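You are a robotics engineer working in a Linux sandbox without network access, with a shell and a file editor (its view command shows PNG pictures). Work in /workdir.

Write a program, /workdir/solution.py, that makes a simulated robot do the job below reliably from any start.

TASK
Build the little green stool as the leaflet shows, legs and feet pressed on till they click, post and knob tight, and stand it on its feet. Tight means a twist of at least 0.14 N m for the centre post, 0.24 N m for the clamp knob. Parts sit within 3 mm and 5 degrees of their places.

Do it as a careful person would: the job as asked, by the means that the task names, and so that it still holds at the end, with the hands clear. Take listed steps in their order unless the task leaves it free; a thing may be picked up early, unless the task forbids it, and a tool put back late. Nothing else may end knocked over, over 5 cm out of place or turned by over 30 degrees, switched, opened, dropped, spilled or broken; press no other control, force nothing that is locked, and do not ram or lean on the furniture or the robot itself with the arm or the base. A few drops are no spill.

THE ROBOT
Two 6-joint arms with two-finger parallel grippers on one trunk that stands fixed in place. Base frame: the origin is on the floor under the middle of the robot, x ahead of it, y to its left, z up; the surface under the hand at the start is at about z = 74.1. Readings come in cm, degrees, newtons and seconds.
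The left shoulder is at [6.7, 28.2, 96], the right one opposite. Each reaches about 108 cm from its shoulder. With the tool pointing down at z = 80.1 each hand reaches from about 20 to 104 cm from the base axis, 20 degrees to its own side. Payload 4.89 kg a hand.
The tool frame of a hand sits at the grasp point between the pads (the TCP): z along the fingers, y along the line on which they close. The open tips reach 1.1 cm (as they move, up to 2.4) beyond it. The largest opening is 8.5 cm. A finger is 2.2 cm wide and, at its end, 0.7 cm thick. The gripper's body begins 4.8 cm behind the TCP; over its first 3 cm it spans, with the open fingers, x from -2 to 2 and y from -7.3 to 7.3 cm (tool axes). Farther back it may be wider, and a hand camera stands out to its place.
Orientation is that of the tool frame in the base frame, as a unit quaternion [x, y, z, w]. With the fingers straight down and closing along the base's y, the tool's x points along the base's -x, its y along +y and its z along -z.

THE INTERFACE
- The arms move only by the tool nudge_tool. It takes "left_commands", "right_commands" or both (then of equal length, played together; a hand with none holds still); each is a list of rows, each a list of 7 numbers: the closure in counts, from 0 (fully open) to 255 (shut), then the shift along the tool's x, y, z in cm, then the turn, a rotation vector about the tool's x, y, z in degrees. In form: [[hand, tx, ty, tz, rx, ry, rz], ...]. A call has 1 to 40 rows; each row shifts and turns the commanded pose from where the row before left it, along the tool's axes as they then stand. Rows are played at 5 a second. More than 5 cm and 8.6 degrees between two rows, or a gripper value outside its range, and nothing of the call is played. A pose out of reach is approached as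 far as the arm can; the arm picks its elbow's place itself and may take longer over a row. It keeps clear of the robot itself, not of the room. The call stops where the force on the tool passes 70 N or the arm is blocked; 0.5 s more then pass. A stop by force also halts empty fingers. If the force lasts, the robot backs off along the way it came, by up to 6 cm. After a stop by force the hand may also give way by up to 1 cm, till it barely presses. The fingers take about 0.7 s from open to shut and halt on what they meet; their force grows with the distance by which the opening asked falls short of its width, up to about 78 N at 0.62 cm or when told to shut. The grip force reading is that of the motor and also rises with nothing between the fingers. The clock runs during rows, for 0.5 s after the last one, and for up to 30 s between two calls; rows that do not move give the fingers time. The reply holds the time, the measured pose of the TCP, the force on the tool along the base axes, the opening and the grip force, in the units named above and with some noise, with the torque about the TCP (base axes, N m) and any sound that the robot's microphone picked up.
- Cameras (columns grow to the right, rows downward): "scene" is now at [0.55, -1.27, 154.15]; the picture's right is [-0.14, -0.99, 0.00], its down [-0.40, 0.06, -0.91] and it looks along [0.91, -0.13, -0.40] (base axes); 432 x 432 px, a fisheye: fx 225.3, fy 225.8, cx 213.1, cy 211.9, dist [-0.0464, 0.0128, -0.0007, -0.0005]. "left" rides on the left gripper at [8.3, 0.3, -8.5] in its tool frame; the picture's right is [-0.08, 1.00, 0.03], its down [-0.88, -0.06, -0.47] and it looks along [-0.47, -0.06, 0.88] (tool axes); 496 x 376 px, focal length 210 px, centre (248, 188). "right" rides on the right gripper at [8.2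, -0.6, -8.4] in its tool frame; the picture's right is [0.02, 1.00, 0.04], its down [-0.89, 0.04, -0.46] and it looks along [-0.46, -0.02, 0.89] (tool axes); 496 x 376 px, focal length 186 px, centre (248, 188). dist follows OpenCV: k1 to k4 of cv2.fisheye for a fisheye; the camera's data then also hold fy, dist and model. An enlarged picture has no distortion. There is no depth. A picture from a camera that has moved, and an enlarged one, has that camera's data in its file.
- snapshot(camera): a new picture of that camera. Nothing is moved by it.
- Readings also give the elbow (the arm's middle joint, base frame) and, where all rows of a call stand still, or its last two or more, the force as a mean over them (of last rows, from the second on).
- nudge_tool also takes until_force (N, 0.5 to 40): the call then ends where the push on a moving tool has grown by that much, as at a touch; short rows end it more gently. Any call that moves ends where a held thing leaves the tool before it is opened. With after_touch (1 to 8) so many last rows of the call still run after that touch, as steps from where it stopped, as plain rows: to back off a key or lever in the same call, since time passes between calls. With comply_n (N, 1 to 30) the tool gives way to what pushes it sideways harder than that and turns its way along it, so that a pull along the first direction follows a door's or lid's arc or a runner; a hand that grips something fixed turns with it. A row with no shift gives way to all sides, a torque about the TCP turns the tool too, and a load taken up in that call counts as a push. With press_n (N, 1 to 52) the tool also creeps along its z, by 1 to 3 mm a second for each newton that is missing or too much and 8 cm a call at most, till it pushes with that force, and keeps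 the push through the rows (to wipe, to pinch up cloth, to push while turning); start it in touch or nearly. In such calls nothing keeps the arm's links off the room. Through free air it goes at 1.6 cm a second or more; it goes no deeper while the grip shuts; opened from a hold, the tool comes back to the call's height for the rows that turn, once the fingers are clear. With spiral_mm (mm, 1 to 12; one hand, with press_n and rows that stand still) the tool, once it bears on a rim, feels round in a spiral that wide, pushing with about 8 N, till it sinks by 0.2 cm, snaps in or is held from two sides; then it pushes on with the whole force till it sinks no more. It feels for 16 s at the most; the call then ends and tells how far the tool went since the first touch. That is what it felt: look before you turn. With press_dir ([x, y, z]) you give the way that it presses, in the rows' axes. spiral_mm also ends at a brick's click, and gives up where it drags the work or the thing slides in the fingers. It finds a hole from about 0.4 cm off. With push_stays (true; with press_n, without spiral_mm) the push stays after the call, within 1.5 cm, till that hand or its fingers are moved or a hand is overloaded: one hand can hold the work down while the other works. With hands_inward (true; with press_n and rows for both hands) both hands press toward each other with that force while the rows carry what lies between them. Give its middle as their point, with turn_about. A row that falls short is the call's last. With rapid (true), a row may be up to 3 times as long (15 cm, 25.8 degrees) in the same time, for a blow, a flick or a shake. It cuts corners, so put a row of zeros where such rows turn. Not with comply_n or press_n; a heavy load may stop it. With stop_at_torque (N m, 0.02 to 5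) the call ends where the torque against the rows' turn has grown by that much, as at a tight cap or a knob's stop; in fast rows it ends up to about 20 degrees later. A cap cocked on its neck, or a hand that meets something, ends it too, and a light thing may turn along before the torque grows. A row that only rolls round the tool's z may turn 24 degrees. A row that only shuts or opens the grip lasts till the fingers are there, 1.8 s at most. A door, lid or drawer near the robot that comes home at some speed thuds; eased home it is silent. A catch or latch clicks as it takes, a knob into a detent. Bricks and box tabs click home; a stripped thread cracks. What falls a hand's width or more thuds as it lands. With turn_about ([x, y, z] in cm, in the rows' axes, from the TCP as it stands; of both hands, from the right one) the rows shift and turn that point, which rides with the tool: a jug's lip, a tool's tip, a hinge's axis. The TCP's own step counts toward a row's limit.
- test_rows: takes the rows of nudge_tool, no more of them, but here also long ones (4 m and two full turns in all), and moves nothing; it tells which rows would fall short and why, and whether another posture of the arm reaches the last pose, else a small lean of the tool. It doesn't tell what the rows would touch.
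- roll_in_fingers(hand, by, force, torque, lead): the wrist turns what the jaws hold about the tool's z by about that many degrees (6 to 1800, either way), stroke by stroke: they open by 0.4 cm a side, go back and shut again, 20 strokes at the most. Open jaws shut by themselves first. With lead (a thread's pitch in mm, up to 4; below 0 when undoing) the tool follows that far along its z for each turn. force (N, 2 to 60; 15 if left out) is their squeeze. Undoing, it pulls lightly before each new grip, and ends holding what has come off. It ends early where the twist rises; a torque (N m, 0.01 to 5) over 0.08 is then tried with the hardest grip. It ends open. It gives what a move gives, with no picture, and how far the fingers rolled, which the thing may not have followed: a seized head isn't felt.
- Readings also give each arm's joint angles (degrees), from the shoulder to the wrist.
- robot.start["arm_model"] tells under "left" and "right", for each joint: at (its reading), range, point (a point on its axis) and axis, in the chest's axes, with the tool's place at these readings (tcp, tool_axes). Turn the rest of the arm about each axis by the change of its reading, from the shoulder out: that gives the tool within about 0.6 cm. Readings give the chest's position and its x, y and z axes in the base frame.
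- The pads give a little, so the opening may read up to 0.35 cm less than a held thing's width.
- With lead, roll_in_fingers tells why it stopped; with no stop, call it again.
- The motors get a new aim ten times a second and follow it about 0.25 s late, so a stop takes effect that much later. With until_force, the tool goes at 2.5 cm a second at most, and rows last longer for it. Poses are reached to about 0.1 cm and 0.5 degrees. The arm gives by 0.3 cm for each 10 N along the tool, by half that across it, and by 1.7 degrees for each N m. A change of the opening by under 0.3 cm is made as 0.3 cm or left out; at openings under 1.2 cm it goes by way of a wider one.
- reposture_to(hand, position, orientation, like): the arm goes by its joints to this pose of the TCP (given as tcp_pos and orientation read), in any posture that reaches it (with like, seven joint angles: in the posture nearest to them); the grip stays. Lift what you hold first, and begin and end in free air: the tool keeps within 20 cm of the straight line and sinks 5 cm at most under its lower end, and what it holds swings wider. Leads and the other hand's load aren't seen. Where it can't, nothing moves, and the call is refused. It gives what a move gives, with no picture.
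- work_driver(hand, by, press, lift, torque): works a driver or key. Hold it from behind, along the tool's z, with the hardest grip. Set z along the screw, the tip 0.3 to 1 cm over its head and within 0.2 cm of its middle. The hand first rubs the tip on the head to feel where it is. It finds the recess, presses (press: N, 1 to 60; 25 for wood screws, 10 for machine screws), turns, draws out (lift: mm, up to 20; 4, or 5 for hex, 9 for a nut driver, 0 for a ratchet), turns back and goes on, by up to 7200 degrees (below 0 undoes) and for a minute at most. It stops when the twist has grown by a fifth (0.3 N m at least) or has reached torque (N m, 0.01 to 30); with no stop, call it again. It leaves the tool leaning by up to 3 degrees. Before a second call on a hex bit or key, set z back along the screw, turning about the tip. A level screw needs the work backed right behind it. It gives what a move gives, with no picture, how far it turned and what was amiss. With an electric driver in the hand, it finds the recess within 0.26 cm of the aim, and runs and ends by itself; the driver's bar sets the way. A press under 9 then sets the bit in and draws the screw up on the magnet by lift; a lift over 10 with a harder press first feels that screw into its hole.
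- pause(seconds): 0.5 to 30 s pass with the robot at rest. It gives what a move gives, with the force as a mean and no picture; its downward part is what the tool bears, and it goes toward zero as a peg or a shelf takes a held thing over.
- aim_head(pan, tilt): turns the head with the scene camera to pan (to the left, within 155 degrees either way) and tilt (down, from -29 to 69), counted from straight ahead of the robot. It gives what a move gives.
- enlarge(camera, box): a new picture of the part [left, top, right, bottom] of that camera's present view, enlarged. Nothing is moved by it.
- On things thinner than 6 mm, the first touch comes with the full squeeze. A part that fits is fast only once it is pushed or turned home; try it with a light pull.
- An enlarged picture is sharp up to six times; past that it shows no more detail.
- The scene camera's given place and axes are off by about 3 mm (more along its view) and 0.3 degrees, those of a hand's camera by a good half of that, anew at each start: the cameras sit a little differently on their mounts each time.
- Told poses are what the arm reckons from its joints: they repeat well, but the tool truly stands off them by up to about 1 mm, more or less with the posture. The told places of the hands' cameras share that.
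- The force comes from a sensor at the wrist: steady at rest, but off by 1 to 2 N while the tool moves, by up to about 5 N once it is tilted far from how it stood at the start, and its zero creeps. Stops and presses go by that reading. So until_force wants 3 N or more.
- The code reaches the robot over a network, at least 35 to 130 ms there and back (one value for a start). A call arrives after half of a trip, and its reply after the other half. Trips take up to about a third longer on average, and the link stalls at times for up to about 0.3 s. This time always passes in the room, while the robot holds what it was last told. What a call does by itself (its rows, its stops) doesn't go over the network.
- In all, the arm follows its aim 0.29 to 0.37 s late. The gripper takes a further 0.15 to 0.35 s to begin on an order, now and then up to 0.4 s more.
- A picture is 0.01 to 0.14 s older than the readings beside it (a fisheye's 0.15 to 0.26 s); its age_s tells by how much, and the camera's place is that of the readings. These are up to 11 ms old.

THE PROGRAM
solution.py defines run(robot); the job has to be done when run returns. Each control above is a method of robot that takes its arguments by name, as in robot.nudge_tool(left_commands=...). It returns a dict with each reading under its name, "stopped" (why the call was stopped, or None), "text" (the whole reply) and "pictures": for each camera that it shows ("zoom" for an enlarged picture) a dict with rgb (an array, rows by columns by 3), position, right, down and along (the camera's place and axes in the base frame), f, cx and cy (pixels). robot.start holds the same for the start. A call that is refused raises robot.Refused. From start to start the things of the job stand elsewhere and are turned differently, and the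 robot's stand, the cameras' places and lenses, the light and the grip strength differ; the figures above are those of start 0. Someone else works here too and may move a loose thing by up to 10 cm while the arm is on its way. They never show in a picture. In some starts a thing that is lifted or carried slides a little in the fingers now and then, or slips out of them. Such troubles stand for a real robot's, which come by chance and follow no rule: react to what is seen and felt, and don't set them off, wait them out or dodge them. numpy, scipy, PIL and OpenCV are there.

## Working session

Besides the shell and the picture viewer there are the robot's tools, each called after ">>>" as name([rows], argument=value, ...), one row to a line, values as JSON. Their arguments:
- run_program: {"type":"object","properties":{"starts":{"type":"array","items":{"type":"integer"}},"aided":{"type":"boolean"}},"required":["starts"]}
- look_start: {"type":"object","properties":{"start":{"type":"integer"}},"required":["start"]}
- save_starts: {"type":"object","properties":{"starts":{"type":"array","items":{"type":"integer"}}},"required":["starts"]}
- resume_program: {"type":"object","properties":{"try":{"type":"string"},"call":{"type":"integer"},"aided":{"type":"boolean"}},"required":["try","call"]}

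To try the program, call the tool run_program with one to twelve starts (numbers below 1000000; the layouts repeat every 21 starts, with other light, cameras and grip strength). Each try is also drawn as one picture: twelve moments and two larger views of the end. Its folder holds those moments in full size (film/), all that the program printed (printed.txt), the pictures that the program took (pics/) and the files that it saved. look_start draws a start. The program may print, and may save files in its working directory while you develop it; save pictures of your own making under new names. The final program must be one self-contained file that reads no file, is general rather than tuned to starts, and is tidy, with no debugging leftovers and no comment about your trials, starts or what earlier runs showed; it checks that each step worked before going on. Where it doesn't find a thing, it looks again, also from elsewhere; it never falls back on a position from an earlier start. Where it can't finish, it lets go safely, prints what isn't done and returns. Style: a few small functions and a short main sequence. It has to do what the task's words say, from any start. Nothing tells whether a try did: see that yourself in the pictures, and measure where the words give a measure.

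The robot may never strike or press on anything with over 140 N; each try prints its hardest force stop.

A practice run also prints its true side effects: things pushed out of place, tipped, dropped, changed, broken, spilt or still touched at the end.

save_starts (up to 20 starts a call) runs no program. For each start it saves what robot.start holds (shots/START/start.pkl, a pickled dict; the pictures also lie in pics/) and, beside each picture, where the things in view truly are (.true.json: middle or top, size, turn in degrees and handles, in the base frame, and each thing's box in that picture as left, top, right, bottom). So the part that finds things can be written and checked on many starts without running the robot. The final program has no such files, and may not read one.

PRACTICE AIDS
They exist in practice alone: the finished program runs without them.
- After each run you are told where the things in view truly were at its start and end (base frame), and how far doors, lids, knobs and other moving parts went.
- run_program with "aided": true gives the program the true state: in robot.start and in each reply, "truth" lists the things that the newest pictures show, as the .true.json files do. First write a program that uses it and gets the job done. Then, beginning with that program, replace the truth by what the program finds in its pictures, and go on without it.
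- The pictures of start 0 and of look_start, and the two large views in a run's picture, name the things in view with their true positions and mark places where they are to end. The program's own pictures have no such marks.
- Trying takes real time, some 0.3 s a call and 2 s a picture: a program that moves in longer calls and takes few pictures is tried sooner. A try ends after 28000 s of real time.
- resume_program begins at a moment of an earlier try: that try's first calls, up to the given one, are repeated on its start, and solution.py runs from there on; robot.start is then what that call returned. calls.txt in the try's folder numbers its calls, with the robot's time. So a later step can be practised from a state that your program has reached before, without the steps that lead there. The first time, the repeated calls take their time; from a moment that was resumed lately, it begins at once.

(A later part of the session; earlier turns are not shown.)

```bash
cd /workdir && wc -l src/*.py && cat src/10*.py src/20*.py src/30*.py
```

```text
   72 src/10_geometry.py
  195 src/20_arms.py
   81 src/30_shapes.py
  214 src/40_vision.py
  228 src/50_survey.py
  233 src/60_planning.py
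  168 src/70_bench.py
  340 src/80_steps.py
   91 src/90_debug.py
 1622 total
"""Builds the little green stool: post, legs, brace, knob, feet; then stands it up.

Lengths are in cm, angles in degrees, poses are 4 x 4 matrices in the base frame.
Every part's own z points up as it sits on the upside-down seat, from its lower end.
"""
import contextlib
import itertools

import cv2
import numpy as np
from scipy import ndimage
from scipy.spatial import ConvexHull
from scipy.spatial.transform import Rotation

X, Y, Z = np.eye(3)
DOWN = np.diag([-1.0, 1.0, -1.0])


class Failed(Exception):
    """A step did not work."""


# ---------------------------------------------------------------- geometry

def unit(v):
    return np.asarray(v, float) / (np.linalg.norm(v, axis=-1, keepdims=True) + 1e-12)


def turn(axis, degrees):
    return Rotation.from_rotvec(unit(axis) * np.radians(degrees)).as_matrix()


def pose(place=(0, 0, 0), axes=np.eye(3)):
    T = np.eye(4)
    T[:3, :3], T[:3, 3] = axes, place
    return T


def frame(z, x):
    """Axes with this z, and with x as near to the given one as can be."""
    z = unit(z)
    y = unit(np.cross(z, x))
    return np.stack([np.cross(y, z), y, z], axis=1)


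def moved(T, shift):
    return pose(shift) @ T


def backed(T, distance):
    """The tool's pose, drawn back along its fingers."""
    return T @ pose(-distance * Z)


def placed(T, points):
    return np.asarray(points) @ T[:3, :3].T + T[:3, 3]


def angle(a, b):
    return np.degrees(np.arccos(np.clip(unit(a) @ unit(b), -1, 1)))


def apart(A, B):
    return np.linalg.norm(A[:3, 3] - B[:3, 3])


def heading(v):
    return np.degrees(np.arctan2(v[1], v[0]))


inverse = np.linalg.inv


# ---------------------------------------------------------------- the arms

OPEN = 8.5
STIFFNESS = 19.0
ARM_REACH = 80.5
ROLL_LIMIT = 168.0


class Arm:
    """One arm. The right one is reckoned as the mirror image of the left."""

    def __init__(self, rig, name, side):
        self.rig, self.name, self.side = rig, name, side
        self.mirror = np.diag([1.0, side, 1.0, 1.0])
        self.base = np.array([6.0, 42.0 * side, 96.0])
        self.rest = pose([48, 33 * side, 120], DOWN)
        self.width, self.held, self.zero = OPEN, None, np.zeros(2)

    @property
    def other(self):
        return self.rig.right if self is self.rig.left else self.rig.left

    def reading(self, what):
        return np.array(self.rig.state[f'{self.name}_{what}'])

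    @property
    def pose(self):
        return pose(self.reading('tcp_pos'), Rotation.from_quat(self.reading('orientation')).as_matrix())

    def posture(self, T):
        """The swivel and wrist angles for a pose, and the places of the three wrist joints."""
        T = self.mirror @ moved(T, -self.base) @ self.mirror
        last = T[:3, 3] - 24.2 * T[:3, 2]
        swivel = heading(last) + np.degrees(np.arcsin(13.4 / max(np.hypot(*last[:2]), 13.5)))
        plane = turn(Z, swivel)
        R = plane.T @ T[:3, :3] @ DOWN
        pitch = np.arctan2(R[0, 2], R[2, 2])
        wrist = np.degrees([pitch, -np.arcsin(np.clip(R[1, 2], -1, 1)), np.arctan2(R[1, 0], R[1, 1])])
        middle = last - plane @ [10 * np.cos(pitch), 0, -10 * np.sin(pitch)]
        joints = np.array([middle + 13.4 * plane[:, 1], middle, last])
        return np.array([swivel, *wrist]), joints * [1, self.side, 1] + self.base

    def reaches(self, T, spare=0.0):
        (_, pitch, lean, roll), joints = self.posture(T)
        stretch = np.linalg.norm(joints[0] - self.base)
        return (25 < stretch < ARM_REACH - spare and abs(roll) < ROLL_LIMIT - 2 * spare
                and abs(lean) < 70 and abs(pitch) < 80)

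    def balls(self, T, width):
        """Balls that fill the hand, the wrist and the end of the forearm."""
        joints = self.posture(T)[1]
        forearm = joints[0] + np.outer((8, 16, 24), unit(self.base - joints[0]))
        centres = np.vstack([joints, joints[:2].mean(0), forearm])
        return np.vstack([hand_balls(T, width), np.insert(centres, 3, 7, axis=1)])

    def oriented(self, angles):
        swivel, pitch, lean, roll = angles
        R = turn(Z, swivel) @ turn(Y, pitch) @ turn(X, lean) @ turn(Z, roll) @ DOWN
        return self.mirror[:3, :3] @ R @ self.mirror[:3, :3]

    def rolls(self, T, roll):
        """Poses from this one on, in which only the wrist rolls, up to this angle."""
        *others, first = self.posture(T)[0]
        return [pose(T[:3, 3], self.oriented([*others, a]))
                for a in np.linspace(first, roll, int(abs(roll - first) / 22) + 2)]

    def unwound(self, T):
        """The pose, or the same with the fingers swapped, whichever needs less roll of the wrist."""
        return min((T, T @ pose(axes=turn(Z, 180))), key=lambda T: abs(self.posture(T)[0][3]))

    def drawn_in(self, T):
        """The pose, moved toward the shoulder until the arm is long enough."""
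        for _ in range(30):
            out = self.posture(T)[1][0] - self.base
            if np.linalg.norm(out) < ARM_REACH:
                break
            T = moved(T, -0.5 * unit(out * [1, 1, 0]))
        return T

    def way(self, goal, height=0.0):
        """Poses that lead to the goal by way of this height, without winding up the wrist."""
        start, end = (self.drawn_in(moved(T, max(height - T[2, 3], 0) * Z)) for T in (self.pose, goal))
        first, last = self.posture(start)[0], self.posture(end)[0]
        shift = end[:3, 3] - start[:3, 3]
        count = int(max(np.linalg.norm(shift) / 4.4, angle(start[:3, 2], end[:3, 2]) / 5.5)) + 1
        roll = last[3] - first[3] + last[0] - first[0]
        early = np.array([0, 0, 0, roll - np.clip(roll, -5 * count, 5 * count)])
        return self.rolls(start, first[3] + early[3]) + [
            self.drawn_in(pose(start[:3, 3] + f * shift, self.oriented((1 - f) * (first + early) + f * last)))
            for f in np.linspace(0, 1, count + 1)[1:]] + [goal]

    def row(self, shift=(0, 0, 0), spin=(0, 0, 0)):
        return [float(v) for v in (np.clip(255 * (1 - self.width / OPEN), 0, 255), *shift, *spin)]

    def rows(self, poses, step=4.6, start=None):
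        rows, A = [], self.pose if start is None else start
        for B in poses:
            shift = B[:3, 3] - A[:3, 3]
            spin = Rotation.from_matrix(A[:3, :3].T @ B[:3, :3]).as_rotvec(degrees=True)
            length, size = np.linalg.norm(shift), np.linalg.norm(spin)
            if length < 1e-4 and np.abs(spin[:2]).max() < 1e-3 and size < 23:
                rows += [self.row(spin=spin * Z)] * int(size > 0.01)
            else:
                count = int(max(length / step, size / 8.2)) + 1
                rows += [self.row(shift / count @ A[:3, :3] @ turn(spin, size * i / count), spin / count)
                         for i in range(count)]
            A = B
        return rows or [self.row()]

    def play(self, rows, **options):
        return self.rig.play({self: rows}, **options)

    def check(self, goal):
        if apart(self.pose, goal) > 1.2 or np.abs(self.pose - goal)[:3, :3].max() > 0.08:
            raise Failed(f'the {self.name} hand did not get to its place')

    def move(self, *poses, step=2.0):
        self.play(self.rows(poses, step) + [self.row()])
        self.check(poses[-1])

    def travel_rows(self, goal, height=0.0):
        way = self.way(goal, height)
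        return self.rows(way[:-1]) + self.rows([goal], 2.0, way[-2]) + [self.row()]

    def feel(self, goal, force=5.0, step=0.3):
        """Goes toward the goal, and tells whether a touch stopped it."""
        return self.play(self.rows([goal], step), until_force=force)

    def grip(self, width=0.0):
        self.width = width
        self.play([self.row()])
        return self.reading('opening')

    @property
    def strain(self):
        """The upward force on the tool, and the twist about the vertical."""
        return np.array([self.reading('contact_force')[2], self.reading('moment')[2]]) - self.zero

    def tare(self):
        self.play([self.row()] * 2)
        self.zero = self.zero + self.strain

    def press(self, force, rows=None, **options):
        """Presses downward, through these rows or standing still."""
        return self.play(rows or [self.row()] * 8, press_n=force, press_dir=(-self.pose[2, :3]).tolist(), **options)

    def rise(self, height):
        self.play([self.row(height * self.pose[2, :3])] + [self.row()] * 3)

    def ease(self):
        self.rise(max(self.strain[0] - 1, 0) / STIFFNESS)

    @property
    def empty(self):
        return self.reading('opening') < 1 or self.reading('gripper_force') < 4

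    def release(self):
        self.held = None
        self.grip(min(self.reading('opening') + 1.8, OPEN))


class Rig:
    """The robot, with its newest readings and a count of the clicks that it heard."""

    def __init__(self, robot):
        self.robot, self.state, self.clicks = robot, dict(robot.start), 0
        self.left, self.right = self.arms = Arm(self, 'left', 1), Arm(self, 'right', -1)

    def call(self, name, **arguments):
        try:
            reply = getattr(self.robot, name)(**arguments)
        except self.robot.Refused as refusal:
            raise Failed(f'{name} was refused: {refusal}') from refusal
        self.state.update(reply)
        self.clicks += sum(line.startswith('heard') and ('snap' in line or 'click' in line)
                           for line in reply['text'].splitlines())
        for arm in self.arms:
            if arm.held and arm.empty:
                kind, arm.held = arm.held.kind, None
                raise Failed(f'the {kind} slipped out of the {arm.name} hand')
        return reply

    def play(self, rows, **options):
        """Plays rows for one arm or both, and tells whether something stopped them."""
        count = max(map(len, rows.values()))
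        rows = {f'{arm.name}_commands': own + [arm.row()] * (count - len(own)) for arm, own in rows.items()}
        return any(self.call('nudge_tool', **{key: own[i:i + 40] for key, own in rows.items()}, **options)['stopped']
                   for i in range(0, count, 40))

    def travel(self, goals, height=0.0):
        self.play({arm: arm.travel_rows(goal, height) for arm, goal in goals.items()})
        for arm, goal in goals.items():
            arm.check(goal)


# ---------------------------------------------------------------- shapes

def lathe(*profile, at=((0, 0),)):
    """The corners of a convex body: a profile of (radius, height), turned about upright axes."""
    a = np.radians(np.arange(0, 360, 15))
    return np.array([(x + r * c, y + r * s, z) for x, y in at for r, z in profile
                     for c, s in zip(np.cos(a), np.sin(a))])


def box(xs, ys, zs):
    return np.array(list(itertools.product(xs, ys, zs)), float)


BALL = lathe((0.4, -0.95), (0.95, -0.4), (0.95, 0.4), (0.4, 0.95))
CORNERS = np.array([(1, 1), (-1, 1), (-1, -1), (1, -1)])
SOCKETS = CORNERS * (8.5, 6.0)
# Weights for log red, green and blue; with them a part stands out from wood and card by about 1.
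GREEN, ORANGE, WHITE, BLACK, DARK = np.array(
    [(-2, 2, 0), (2.2, -2, -0.2), (-1.6, 0.1, 1.9), (-0.8, -0.7, 0.8), (-0.5, -0.5, -0.3)], 'f4')
TINT = dict(seat=GREEN, post=WHITE, leg=GREEN, brace=WHITE, knob=ORANGE, foot=BLACK, leaflet=WHITE, block=DARK)
SHAPE = dict(
    seat=[lathe((2.38, 1.0), (2.4, 2.2), at=CORNERS * (9.12, 6.62))]
    + [lathe((2.0, 1), (2.0, 3.55), at=[s]) for s in SOCKETS],
    post=[lathe((1.23, 0.1), (1.23, 6.8))],
    leg=[lathe((1.22, 0.05), (1.47, 0.3), (1.47, 8.1)), lathe((1.13, 8.1), (1.13, 14.05), (0.88, 14.3))],
    brace=[lathe((2.04, 0.6), (2.04, 0.95), at=[s]) for s in SOCKETS] + [lathe((1.7, 0.6), (1.7, 0.95))]
    + [lathe((0.9, 0.6), (0.9, 0.95), at=[s, -s]) for s in SOCKETS[:2]],
    knob=[lathe((1.67, 0), (1.67, 1.4), (1.4, 1.7))],
    foot=[lathe((1.68, -0.1), (1.68, 1.8))],
    leaflet=[np.array([(0, -21, 0), (0, 21, 0), (15, 21, 25.9), (15, -21, 25.9)])],
    table=[np.array([(0, -62.5, 0), (0, 62.5, 0), (82, 62.5, 0), (82, -62.5, 0)])],
    tray=[np.insert(CORNERS * (13.8, 12.9), 2, 0.6, axis=1)],
    block=[lathe((1.55, 3.1), at=[c]) for c in CORNERS * (4.1, 4.8)])
# What a hand has to keep clear of, where that is more than the outline that is seen.
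SOLID = dict(
    SHAPE,
    seat=[lathe((1.9, 0), (2.4, 0.6), at=CORNERS * (9.12, 6.62)), lathe((1.4, 0.6), (1.4, 1.9), (0.4, 3.1))]
    + SHAPE['seat'][1:] + [box(np.multiply(xs, sign), np.multiply(ys, sign), (0.6, 2.2)) for sign in (1, -1)
                           for xs, ys in (((-10, 10), (8.6, 9)), ((11.1, 11.5), (-7.5, 7.5)))],
    brace=[np.vstack([body - 0.6 * Z, body + 0.2 * Z]) for body in SHAPE['brace']],
    foot=[lathe((1.68, 0), (1.68, 2.1))],
    post=SHAPE['post'] + [lathe((0.4, 7), (0.4, 8.9))],
    leaflet=[np.vstack([SHAPE['leaflet'][0], box((-0.5, 18), (-21, 21), (0,))])],
    table=[box((-25, 90), (-90, 90), (-9, 0))],
    tray=[box((-13.8, 13.8), (-12.9, 12.9), (0, 0.8))] + [box((-3, 12.5), (y - 1, y + 1), (0, 1.4)) for y in (-9, 9)],
    block=[box((-7.2, 7.2), (-8.1, 8.1), (0, 3.1)), box((-17.7, 9.1), (-10.6, 10.6), (0, 0.75)),
           lathe((0.5, 0), (0.5, 2.1), at=[(-13.2, 4.8)])],
    snag=[0.05 * BALL])
LENGTH = dict(dict.fromkeys(SOLID, 0), seat=3.65, post=7.0, leg=14.4, brace=1.15, knob=1.8, foot=2.2, block=3.1)
# The leaflet's steps: where on the seat the lower ends of the parts belong.
STEPS = dict(post=[(0, 0, 1.9)], leg=[(x, y, 0.45) for x, y in SOCKETS], brace=[(0, 0, 8.6)],
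             knob=[(0, 0, 9.8)], foot=[(x, y, 13.4) for x, y in SOCKETS])


def tip_reach(width):
    return np.interp(width, [0, 3.5, 5.5, 7, OPEN], [2.36, 2.26, 1.96, 1.6, 1.05])


def fingers(width):
    """Convex bodies, in the tool's frame, that cover what a hand's camera sees of its gripper."""
    y, z = width / 2, tip_reach(width)
    tip = box((-1.2, 1.2), (y - 0.05, y + 0.85), (z + 0.05,))
    root = box((-1.4, 1.4), (y - 0.05, y + 1.7), (z - 3.7,))
    joint = box((-1.9, 1.9), (y + 0.1, y + 3.4), (z - 3.7, z - 5.2))
    knuckle = box((-2.1, 2.1), (0.4, 5 + width / 3.5), (-7.2,))
    one = [np.vstack([tip, root]), np.vstack([joint, knuckle])]
    return one + [body * (1, -1, 1) for body in one] + [box((-2, 3.4), (-4, 4), (-7.5, -5.6))]


def hand_balls(T, width):
    """Balls that fill the gripper and its camera, the large ones with room to spare: rows of x, y, z, radius."""
    y, z = width / 2, tip_reach(width)
    finger = [(x, y + 0.35, z - back, 0.35) for x in (-0.75, 0, 0.75) for back in (0.35, 1.1, 1.9)]
    finger += [(x, y + out, z - back, radius) for x in (-0.7, 0.7)
               for out, back, radius in ((0.6, 2.9, 0.7), (1.1, 4.4, 1.2), (2.2, 5.3, 1.2), (2.0, 7.4, 1.7))]
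    finger += [(0, 1.5, -7, 2.2), (0, 4.8, -9, 2.4)]
    body = [(0, 0, -11.5, 4.5), (0, 0, -16, 5), (0, 0, -20, 5), (8.6, 0, -9.3, 3), (5, 0, -12, 3), (-4, 0, -11, 3.2)]
    balls = np.vstack([finger, np.multiply(finger, (1, -1, 1, 1)), body])
    return np.c_[placed(T, balls[:, :3]), balls[:, 3]]
```

```bash
cd /workdir && cat src/40*.py src/50*.py
```

```text
# ---------------------------------------------------------------- seeing

def nudged(T, change, about=(0, 0, 0)):
    """The pose, shifted and turned by six numbers in its own axes."""
    R = Rotation.from_rotvec(change[3:6], degrees=True).as_matrix()
    return T @ pose(change[:3] + about - R @ about, R)


def camera_pose(picture):
    return pose(picture['position'], np.stack([picture[k] for k in ('right', 'down', 'along')], axis=1))


class Camera:
    """A camera, and how far it truly sits from its told place."""

    def __init__(self, rig, name, arm=None):
        self.rig, self.name, self.arm, self.error = rig, name, arm, np.zeros(6)
        self.doubt = np.array([0.3, 0.3, 0.5, 0.3, 0.3, 0.3]) * (0.55 if arm else 1)
        self.lens = rig.call('snapshot', camera=name)['pictures'][name]
        self.mount = inverse(self.carrier()) @ camera_pose(self.lens)

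    def carrier(self):
        return self.arm.pose if self.arm else np.eye(4)

    def look(self, hidden=(), point=None, radius=None):
        """A new view, with the arms and these parts hidden: all that the camera sees, or enlarged round a point."""
        if point is None:
            picture = self.rig.call('snapshot', camera=self.name)['pictures'][self.name]
        else:
            picture = self.rig.call('enlarge', camera=self.name, box=self.window(point, radius))['pictures']['zoom']
        view, bodies = View(picture, self), [body for part in hidden for body in part.bodies()]
        for arm in self.rig.arms:
            hand = [placed(arm.pose, body) for body in fingers(arm.reading('opening'))]
            if arm is self.arm:
                view.hide(hand)
            else:
                bodies += hand + [ball[:3] + ball[3] * BALL for ball in arm.balls(arm.pose, OPEN) if ball[3] > 2]
        view.hide([body for body in bodies if placed(inverse(view.told), body)[:, 2].min() > 2])
        return view

    def window(self, point, radius):
        lens, size = self.lens, np.array(self.lens['rgb'].shape[1::-1])
        ray = placed(inverse(self.carrier() @ self.mount), point)
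        depth = max(ray[2], 1)
        if lens.get('model') == 'fisheye':
            depth = np.linalg.norm(ray) * np.sinc(angle(ray, Z) / 180)
        half = size / 2 * np.clip(2 * radius * lens['f'] / depth / size.min(), 0.2, 1)
        middle = np.clip(lens['f'] * ray[:2] / depth + (lens['cx'], lens['cy']), half, size - half)
        return [int(round(v)) for v in (*(middle - half), *(middle + half))]


class View:
    """A picture, with a mask of what in it is not hidden."""

    def __init__(self, picture, camera):
        self.camera, self.told = camera, camera_pose(picture)
        self.focal, self.centre = picture['f'], np.array([picture['cx'], picture['cy']]) - 0.5
        self.rgb = cv2.GaussianBlur(np.asarray(picture['rgb'], 'f4'), (0, 0), 0.8)
        self.clear = np.ones(self.rgb.shape[:2], 'f4')

    def project(self, points, error=None):
        T = nudged(self.told, self.camera.error if error is None else error)
        rays = (points - T[:3, 3]) @ T[:3, :3]
        return self.centre + self.focal * rays[..., :2] / np.maximum(rays[..., 2:], 0.5)

    def sample(self, image, pixels):
        return cv2.remap(image, pixels.astype('f4'), None, cv2.INTER_LINEAR)

    def cover(self, bodies):
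        mask = np.zeros(self.clear.shape, 'f4')
        for body in bodies:
            cv2.fillConvexPoly(mask, cv2.convexHull(np.int32(8 * self.project(body))), 1, shift=3)
        return mask

    def hide(self, bodies):
        self.clear = self.clear * (1 - cv2.dilate(self.cover(bodies), np.ones((5, 5))))

    def outline(self, bodies, clear):
        """Points on the bodies' common outline that the view shows, and its normals there."""
        points, normals = [], []
        for body in bodies:
            pixels = self.project(body)
            ring = cv2.convexHull(pixels.astype('f4'), returnPoints=False)[:, 0]
            ring = np.append(ring, ring[0])
            sides = np.diff(pixels[ring], axis=0)
            along = np.append(0, np.cumsum(np.linalg.norm(sides, axis=1)))
            at = np.linspace(0, along[-1], int(np.clip(along[-1] / 4, 12, 240)), endpoint=False)
            points.append(np.stack([np.interp(at, along, c) for c in body[ring].T], axis=1))
            normals.append(unit(sides[np.searchsorted(along, at, 'right') - 1])[:, ::-1] * (1, -1))
        points, normals = np.vstack(points), np.vstack(normals)
        near = self.project(points)[:, None] + normals[:, None] * np.array([[3], [-3]])
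        shown = (self.sample(self.cover(bodies), near)[:, 0] < 0.1) & (self.sample(clear, near).min(1) > 0.9)
        return points[shown], normals[shown]

    def edges(self, part, reach):
        """Seeks the outline within reach: its points and normals, the edges found, and their weights."""
        tint, clear = TINT[part.kind], self.clear * (1 - self.cover(part.trim()))
        points, normals = self.outline(part.bodies(), clear)
        if not len(points):
            return points, normals, normals, np.zeros(0)
        pixels, each = self.project(points), np.arange(len(points))
        span = int(np.clip(reach * self.focal / np.linalg.norm(points.mean(0) - self.told[:3, 3]), 3, 60))
        steps = np.arange(-span - 3, span + 4)
        line = pixels[:, None] + normals[:, None] * steps[:, None]
        rgb, clear = self.sample(self.rgb, line), self.sample(clear, line) > 0.99
        shade = np.log(rgb + 8) @ tint
        drop = (shade[:, :-6] + shade[:, 1:-5] - shade[:, 5:-1] - shade[:, 6:]) / 2 * clear[:, :-6] * clear[:, 6:]
        lengths = np.linalg.norm(rgb[:, 2:] - rgb[:, :-2], axis=2)[:, 2:-2]
        best = (lengths ** 0.3 * np.clip(drop, 0, 1.5) * np.exp(-0.5 * (steps[3:-3] / span) ** 2)).argmax(1)
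        near = rgb[each[:, None], best[:, None] + np.arange(7)]
        level = (near * (tint / (near[:, -1:] + 8))).sum(2)
        falls = np.maximum(-np.diff(level, axis=1), 1e-6) ** 2
        offset = steps[best + 3] + falls @ np.arange(-2.5, 3) / falls.sum(1)
        return points, normals, pixels + normals * offset[:, None], np.clip(4 * drop[each, best] - 0.8, 0, 1)


class Part:
    """A thing and where it is. The seat also lists the kinds and places of what is fitted to it."""

    def __init__(self, kind, T, scale, fitted=()):
        self.kind, self.pose, self.scale, self.fitted, self.quality = kind, T, scale, fitted, 0.0

    @property
    def axis(self):
        return self.pose[:3, 2]

    @property
    def upright(self):
        return abs(self.axis[2]) > 0.75

    @property
    def middle(self):
        return self.point(Z * LENGTH[self.kind] / 2)

    @property
    def centre(self):
        """The middle of the thing together with what is fitted to it."""
        return self.point(Z * max([LENGTH[self.kind]] + [at[2] + LENGTH[kind] for kind, at in self.fitted]) / 2)

    def point(self, local):
        return placed(self.pose, self.scale * np.asarray(local))

    def place(self, at):
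        return pose(self.point(at), self.pose[:3, :3])

    def vacant(self, kind):
        return [at for at in STEPS[kind] if (kind, at) not in self.fitted]

    def fittings(self):
        return [Part(kind, self.place(at), self.scale) for kind, at in self.fitted]

    def bodies(self):
        """The bodies that show in its colour."""
        legs = [part for part in self.fittings() if part.kind == 'leg']
        return [part.point(body) for part in [self] + legs for body in SHAPE[part.kind]]

    def trim(self):
        """The bodies of other colours that are fitted to it."""
        return [body for part in self.fittings() if part.kind != 'leg' for body in part.solids()]

    def solids(self):
        return [part.point(body) for part in [self] + self.fittings() for body in SOLID[part.kind]]

    def at(self, T):
        return Part(self.kind, T, self.scale, self.fitted)

    def carried(self, T):
        return self.at(T @ self.pose)

    def reversed(self):
        return self.at(self.pose @ pose(Z * LENGTH[self.kind] * self.scale, turn(X, 180)))

    def changed(self, change):
        about = Z * LENGTH[self.kind] / 2 * self.scale
        return Part(self.kind, nudged(self.pose, change, about), self.scale + change[6], self.fitted)


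def fit(part, views, doubt, reach=1.0, calibrate=False):
    """The part, moved till its outline lies on the views' edges.

    doubt tells how far off its shifts and turns may be, in its own axes. With calibrate,
    the part's size and the cameras' errors are found too.
    """
    cameras = list({view.camera: None for view in views}) if calibrate else []
    doubt = np.concatenate([doubt, [0.03 * calibrate]] + [camera.doubt for camera in cameras])
    state = np.concatenate([np.zeros(7)] + [camera.error / camera.doubt for camera in cameras])
    free = np.eye(len(state))[doubt > 0]

    def misses(state):
        change = state * doubt
        guess, errors = part.changed(change), dict(zip(cameras, change[7:].reshape(-1, 6)))
        return np.concatenate([
            ((view.project(guess.point(local), errors.get(view.camera)) - found) * normals).sum(1) / blur
            for view, local, normals, found, blur in matches])

    for span in np.geomspace(reach, 0.2, 6):
        guess, matches, weights = part.changed(state * doubt), [], []
        for view in views:
            points, normals, found, weight = view.edges(guess, span)
            blur = 0.6 + 0.04 * view.focal / np.linalg.norm(guess.middle - view.told[:3, 3])
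            matches.append((view, placed(inverse(guess.pose), points) / guess.scale, normals, found, blur))
            weights.extend(weight)
        for _ in range(2):
            miss = misses(state)
            trust = 0.3 * np.array(weights) / (1 + (miss * 0.15 / span) ** 2) ** 2
            J = np.stack([misses(state + 1e-3 * step) - miss for step in free]) / 1e-3
            state = state - np.linalg.solve(J * trust @ J.T + np.eye(len(J)), J * trust @ miss + free @ state) @ free
        for camera, error in zip(cameras, (state * doubt)[7:].reshape(-1, 6)):
            camera.error = error
    result = part.changed(state * doubt)
    result.quality = np.sum(weights * np.exp(-(misses(state) / 1.5) ** 2)) / max(len(weights), 30)
    return result


# ---------------------------------------------------------------- finding things

CELL = 1 / 3
GRID = np.stack(np.meshgrid(np.arange(48, 124, CELL), np.arange(-84, 72, CELL)), axis=-1)
LYING = turn(Y, 90)
# The ways in which each kind may rest: its axes, the height of its middle over the table,
# the heights at which its colour shows, and the turns about the vertical to be tried.
RESTING = dict(
    seat=[(np.eye(3), 1.83, [1.8], range(0, 180, 6))],
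    block=[(np.eye(3), 1.55, [3.1], range(-40, 41, 5))],
    brace=[(np.eye(3), h, [h + 0.3], range(0, 180, 4)) for h in (1.0, 2.2)],
    leg=[(LYING, 1.9, [1.9], range(0, 180, 9)), (np.eye(3), 7.6, [4, 7, 10, 13], [0])],
    post=[(LYING, 1.7, [1.7], range(0, 180, 15)), (np.eye(3), 4.0, [2, 4, 6], [0])],
    knob=[(np.eye(3), 1.4, [1.7], [0]), (LYING, 2.1, [2.1], range(0, 180, 30))],
    foot=[(np.eye(3), 1.6, [1.9], [0]), (LYING, 2.1, [2.1], range(0, 180, 30))])
TURNED_OVER = [(turn(X, 95.5), 9.0, [4, 9, 14], range(0, 360, 7)), (turn(Y, 95.5), 11.5, [4, 11, 18], range(0, 360, 7)),
               (turn(X, 180), 13.7, [14.5], range(0, 180, 6))]
ON_TABLE = (1.5, 1.5, 0.02, 0, 0, 5)


def ramp(value, low, high):
    return np.clip((value - low) / (high - low), 0, 1)


def likeness(colour, tint):
    """From 0 to 1, how well log colours, taken against the table's, match a part's."""
    red, green, blue = np.moveaxis(colour, -1, 0)
    if tint is WHITE:
        return np.minimum(ramp(blue - red, 0.1, 0.28), ramp(green, -0.25, 0.1))
    if tint is BLACK:
        return np.minimum(ramp(blue - red, 0.15, 0.33), ramp(-green, 0.1, 0.45))
    return ramp(colour @ tint, *((0.1, 0.6) if tint is DARK else (0.4, 0.7)))


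def footprint(bodies, corner=GRID[0, 0], shape=GRID.shape[:2]):
    mask = np.zeros(shape, 'f4')
    for body in bodies:
        cv2.fillConvexPoly(mask, cv2.convexHull(np.int32((body[:, :2] - corner) / CELL * 8)), 1, shift=3)
    return mask


def template(part):
    """Counts a colour for the part inside its footprint, and against it in a band round that."""
    half = int(np.abs(np.vstack(part.bodies())[:, :2]).max() / CELL) + 6
    inside = footprint(part.bodies(), -half * CELL, (2 * half + 1,) * 2)
    band = np.abs(ndimage.distance_transform_edt(1 - inside) - 3) < 1.6
    return (inside / inside.sum() - 0.7 * band / band.sum()).astype('f4')


def seat_doubt(seat):
    """How far off the seat may be as it rests on the table, in its own axes."""
    up = np.abs(np.round(seat.pose[2, :3]))
    return np.append(1.5 - 1.48 * up, 8 * up + 0.5 * (1 - up[2]))


def settled(seat, table):
    """The seat or stool, brought to rest on the table on the face that is nearest to being down."""
    up = np.round(seat.pose[2, :3] / np.abs(seat.pose[2, :3]).max() * 0.51)
    up = seat.pose[:3, :3] @ (up - 0.096 * Z * (up[2] == 0))
    level = seat.carried(pose(seat.centre, turn(np.cross(up, Z), angle(up, Z))) @ pose(-seat.centre))
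    return level.carried(pose((table - np.vstack(level.solids())[:, 2].min()) * Z))


def stud_shows(post, views):
    """How strongly the views show a grey, ridged stud at the post's upper end."""
    line, total = post.point(np.outer(np.linspace(7.2, 8.7, 20), Z)), 0.0
    for view in views:
        aside = 0.7 * unit(np.cross(post.axis, post.middle - view.told[:3, 3]))
        pixels = view.project(np.array([line - aside, line, line + aside]))
        colour = np.log(view.sample(view.rgb, pixels) + 8)
        sign = colour @ (-1, 0, 1) + 2 * np.abs(np.gradient(colour[..., 1], axis=1))
        shown = view.sample(view.clear * (1 - view.cover(post.bodies())), pixels).min(0)
        total += shown @ np.clip((sign[1] - sign[::2]).min(0), 0, 0.4)
    return total


def refined(part, views, reach=1.2):
    """A loose part fitted to the views, whichever way round or up suits them."""
    if part.kind in ('seat', 'leaflet', 'block'):
        return fit(part, views, seat_doubt(part), reach)
    doubt = dict(brace=(5, 5, 5), foot=(15, 15, 0), knob=(15, 15, 0)).get(part.kind, (8, 8, 0))
    ways = [part, part.reversed()] if part.kind == 'leg' else [part]
    if part.kind in ('foot', 'knob') and not part.upright:
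        ways.append(part.at(pose(part.middle - (LENGTH[part.kind] / 2 + 0.3) * Z)))
    along = 0.1 if part.kind == 'leg' and part.upright else 1
    best = max((fit(way, views, (1, 1, along, *doubt), reach) for way in ways),
               key=lambda way: way.quality + 0.1 * way.upright)
    if part.kind == 'post' and stud_shows(best.reversed(), views) > stud_shows(best, views):
        best.pose = best.reversed().pose
    return best


def gap(a, b):
    """The least distance between two parts' axes."""
    a, b = (p.point(np.outer(np.linspace(0.1, 0.9, 12), Z) * LENGTH[p.kind]) for p in (a, b))
    return np.linalg.norm(a[:, None] - b, axis=2).min()


class Survey:
    """Views of the table from several places, and the search in them."""

    def __init__(self, views, table, scale):
        self.views, self.table, self.scale, self.colours = views, table, scale, []
        for view in views:
            colour = np.log(view.rgb + 8)
            level, seen = (image[90:-75, 45:-75] for image in self.level(view, colour, 0))
            self.colours.append(colour - np.median(level[seen] if seen.any() else colour[0], axis=0))

    def level(self, view, image, height):
        """A view's image as a map of a plane above the table, and where the view sees that plane."""
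        pixels = view.project(np.dstack([GRID, np.full(GRID.shape[:2], self.table + height)]))
        return view.sample(image, pixels), view.sample(view.clear, pixels) > 0.99

    def agreed(self, images, heights):
        """A map of the least that the views' images show at these heights."""
        levels = [self.level(view, image, h) for view, image in zip(self.views, images) for h in heights]
        return np.min([np.where(seen, image, 2) for image, seen in levels], axis=0) % 2

    def guesses(self, kind, known=(), more=()):
        """Rough poses at which all views show the kind's colour in its shape, the best first."""
        images, found, scale = [likeness(colour, TINT[kind]) for colour in self.colours], [], self.scale
        tops = {part.kind: footprint(part.bodies() if part.kind == 'table' else part.solids()[:1]) for part in known}
        low = cv2.erode(tops.get('table', np.ones(GRID.shape[:2])), np.ones((45, 5))) * (GRID[..., 0] < 113)
        high = cv2.dilate(tops.get('block', 0) + tops.get('seat', 0 * low), np.ones((9, 9)))
        for (axes, middle, heights, yaws), (rise, allowed) in itertools.product([*RESTING[kind], *more],
                                                                                ((0, low), (2, high))):
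            if not allowed.any() or rise and middle > 7:
                continue
            shown = self.agreed(images, np.add(heights, rise))
            parts = [Part(kind, pose(axes=turn(Z, yaw) @ axes) @ pose(-Z * LENGTH[kind] / 2 * scale), scale)
                     for yaw in yaws]
            scores = np.array([cv2.filter2D(shown, -1, template(p), borderType=cv2.BORDER_CONSTANT) for p in parts])
            best = cv2.GaussianBlur(scores.max(0), (0, 0), 0.7)
            for i, j in np.argwhere((best * allowed > 0.22) & (best == ndimage.maximum_filter(best, 7))):
                part = parts[scores[:, i, j].argmax()]
                found.append((best[i, j], part.at(moved(part.pose, [*GRID[i, j], self.table + middle + rise]))))
        return sorted(found, key=lambda guess: -guess[0])

    def sweep(self, kind, near, xs, ys, yaws, rate):
        """A flat, four-sided thing: the pose at which the steps in colour across its edges rate best."""
        corners = SHAPE[kind][0]
        sides = np.roll(corners, -1, axis=0) - corners
        edge = corners + sides * np.linspace(0.04, 0.96, 20)[:, None, None]
        inward = unit(np.roll(sides, -1, axis=0))
        pairs = np.concatenate([edge + 0.8 * inward, edge - 1.0 * inward]).reshape(-1, 3)
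        places, rated = box(near[0] + np.array(xs), near[1] + np.array(ys), [self.table]), []
        for yaw in yaws:
            score = 0
            for view, colour in zip(self.views, self.colours):
                pixels = view.project(places[:, None] + pairs @ turn(Z, yaw).T)
                inner, outer = np.split(view.sample(np.dstack([colour, view.clear]), pixels), 2, axis=1)
                score += rate((inner - outer)[..., :3] * (inner[..., 3:] + outer[..., 3:] > 1.98))
            rated.append((score.max(), yaw, score.argmax()))
        _, yaw, index = max(rated)
        return Part(kind, pose(places[index], turn(Z, yaw)), 1.0)

    def surroundings(self, centre):
        """The leaflet, the table and the two cardboard inserts: the flat tray and the block with holes."""
        def lighter(steps):
            return np.clip(steps @ (-0.6, 0, 1.4), -0.1, 0.3).mean(1)

        def warmer(steps):
            return np.clip(steps @ (1.6, 0, -1.2), -0.2, 0.4).mean(1)

        def different(steps):
            steps = np.clip(steps @ np.array([(1, -1, 0), (0, 0.25, 0), (0, -0.7, 0.7)]).T, -0.05, 0.05)
            return np.linalg.norm(steps.mean(1), axis=1) + 0.5 * np.linalg.norm(steps, axis=2).mean(1)

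        leaflet = self.sweep('leaflet', centre, range(10, 30), range(-15, 16), range(-21, 22, 3), lighter)
        leaflet = refined(leaflet, self.views, 2.0)
        table = self.sweep('table', leaflet.point(-44 * X), range(-7, 8), range(-12, 13), range(-16, 17), warmer)
        self.hide([leaflet])
        block = self.find('block', 1, [table])
        side = -1 if block and block[0].middle[1] < centre[1] else 1
        tray = self.sweep('tray', table.point([20, -32 * side, 0]), range(-10, 12), range(-10, 11), range(-30, 31, 4),
                          different)
        return [leaflet, table, tray] + block

    def hide(self, parts):
        for view in self.views:
            view.hide([body for part in parts for body in part.bodies()])

    @contextlib.contextmanager
    def without(self, parts):
        """Hides these parts for a while."""
        shown = [view.clear for view in self.views]
        self.hide(parts)
        yield
        for view, clear in zip(self.views, shown):
            view.clear = clear

    def find_seat(self, last):
        """The seat with all that is fitted to it: where it was last, or else anywhere."""
        seat = refined(last, self.views, 1.5)
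        if seat.quality < 0.5:
            whole = not any(map(last.vacant, STEPS))
            ways = [last.at(pose(guess.middle, turn(Z, yaw)) @ moved(guess.pose, -guess.middle))
                    for _, guess in self.guesses('seat', more=TURNED_OVER * whole)[:8] for yaw in (0, 180)]
            ways = [refined(way, self.views, 2.0) for way in ways if whole or way.pose[:3, 0] @ last.pose[:3, 0] > 0]
            seat = max([seat] + ways, key=lambda way: way.quality)
        if seat.quality < 0.3:
            raise Failed('the seat is not to be seen')
        return seat

    def find(self, kind, count, known, places=()):
        """Up to count things of this kind, on the table or at these places. They are hidden from the further search."""
        if not count:
            return []
        guesses = self.guesses(kind, known)[:4 * count + 5] + [(0.22, Part(kind, T, self.scale)) for T in places]
        fitted, found = [(score, refined(part, self.views)) for score, part in guesses], []
        for score, part in sorted(fitted, key=lambda pair: -pair[0] * pair[1].quality):
            if len(found) < count and all(gap(part, other) > 1.9 for other in found):
                part = refined(part, self.views, 0.6) if found else part
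                if score * part.quality > 0.1:
                    found.append(part)
                    self.hide([part] * (kind != 'block'))
        return found

    def find_loose(self, seat, fixed, held):
        """The parts that are neither fitted nor held. The seat is hidden only from the search for green ones."""
        found, due = [], next(filter(seat.vacant, STEPS), None)
        self.hide(seat.fittings() + fixed[:1])
        for kind in ('brace', 'leg', 'post', 'knob', 'foot'):
            with self.without(found + [seat] * (kind == 'leg')):
                found += self.find(kind, len(seat.vacant(kind)) - held.count(kind), fixed + [seat],
                                   [seat.place(at) for at in seat.vacant(kind) if kind == due])
        return found
```

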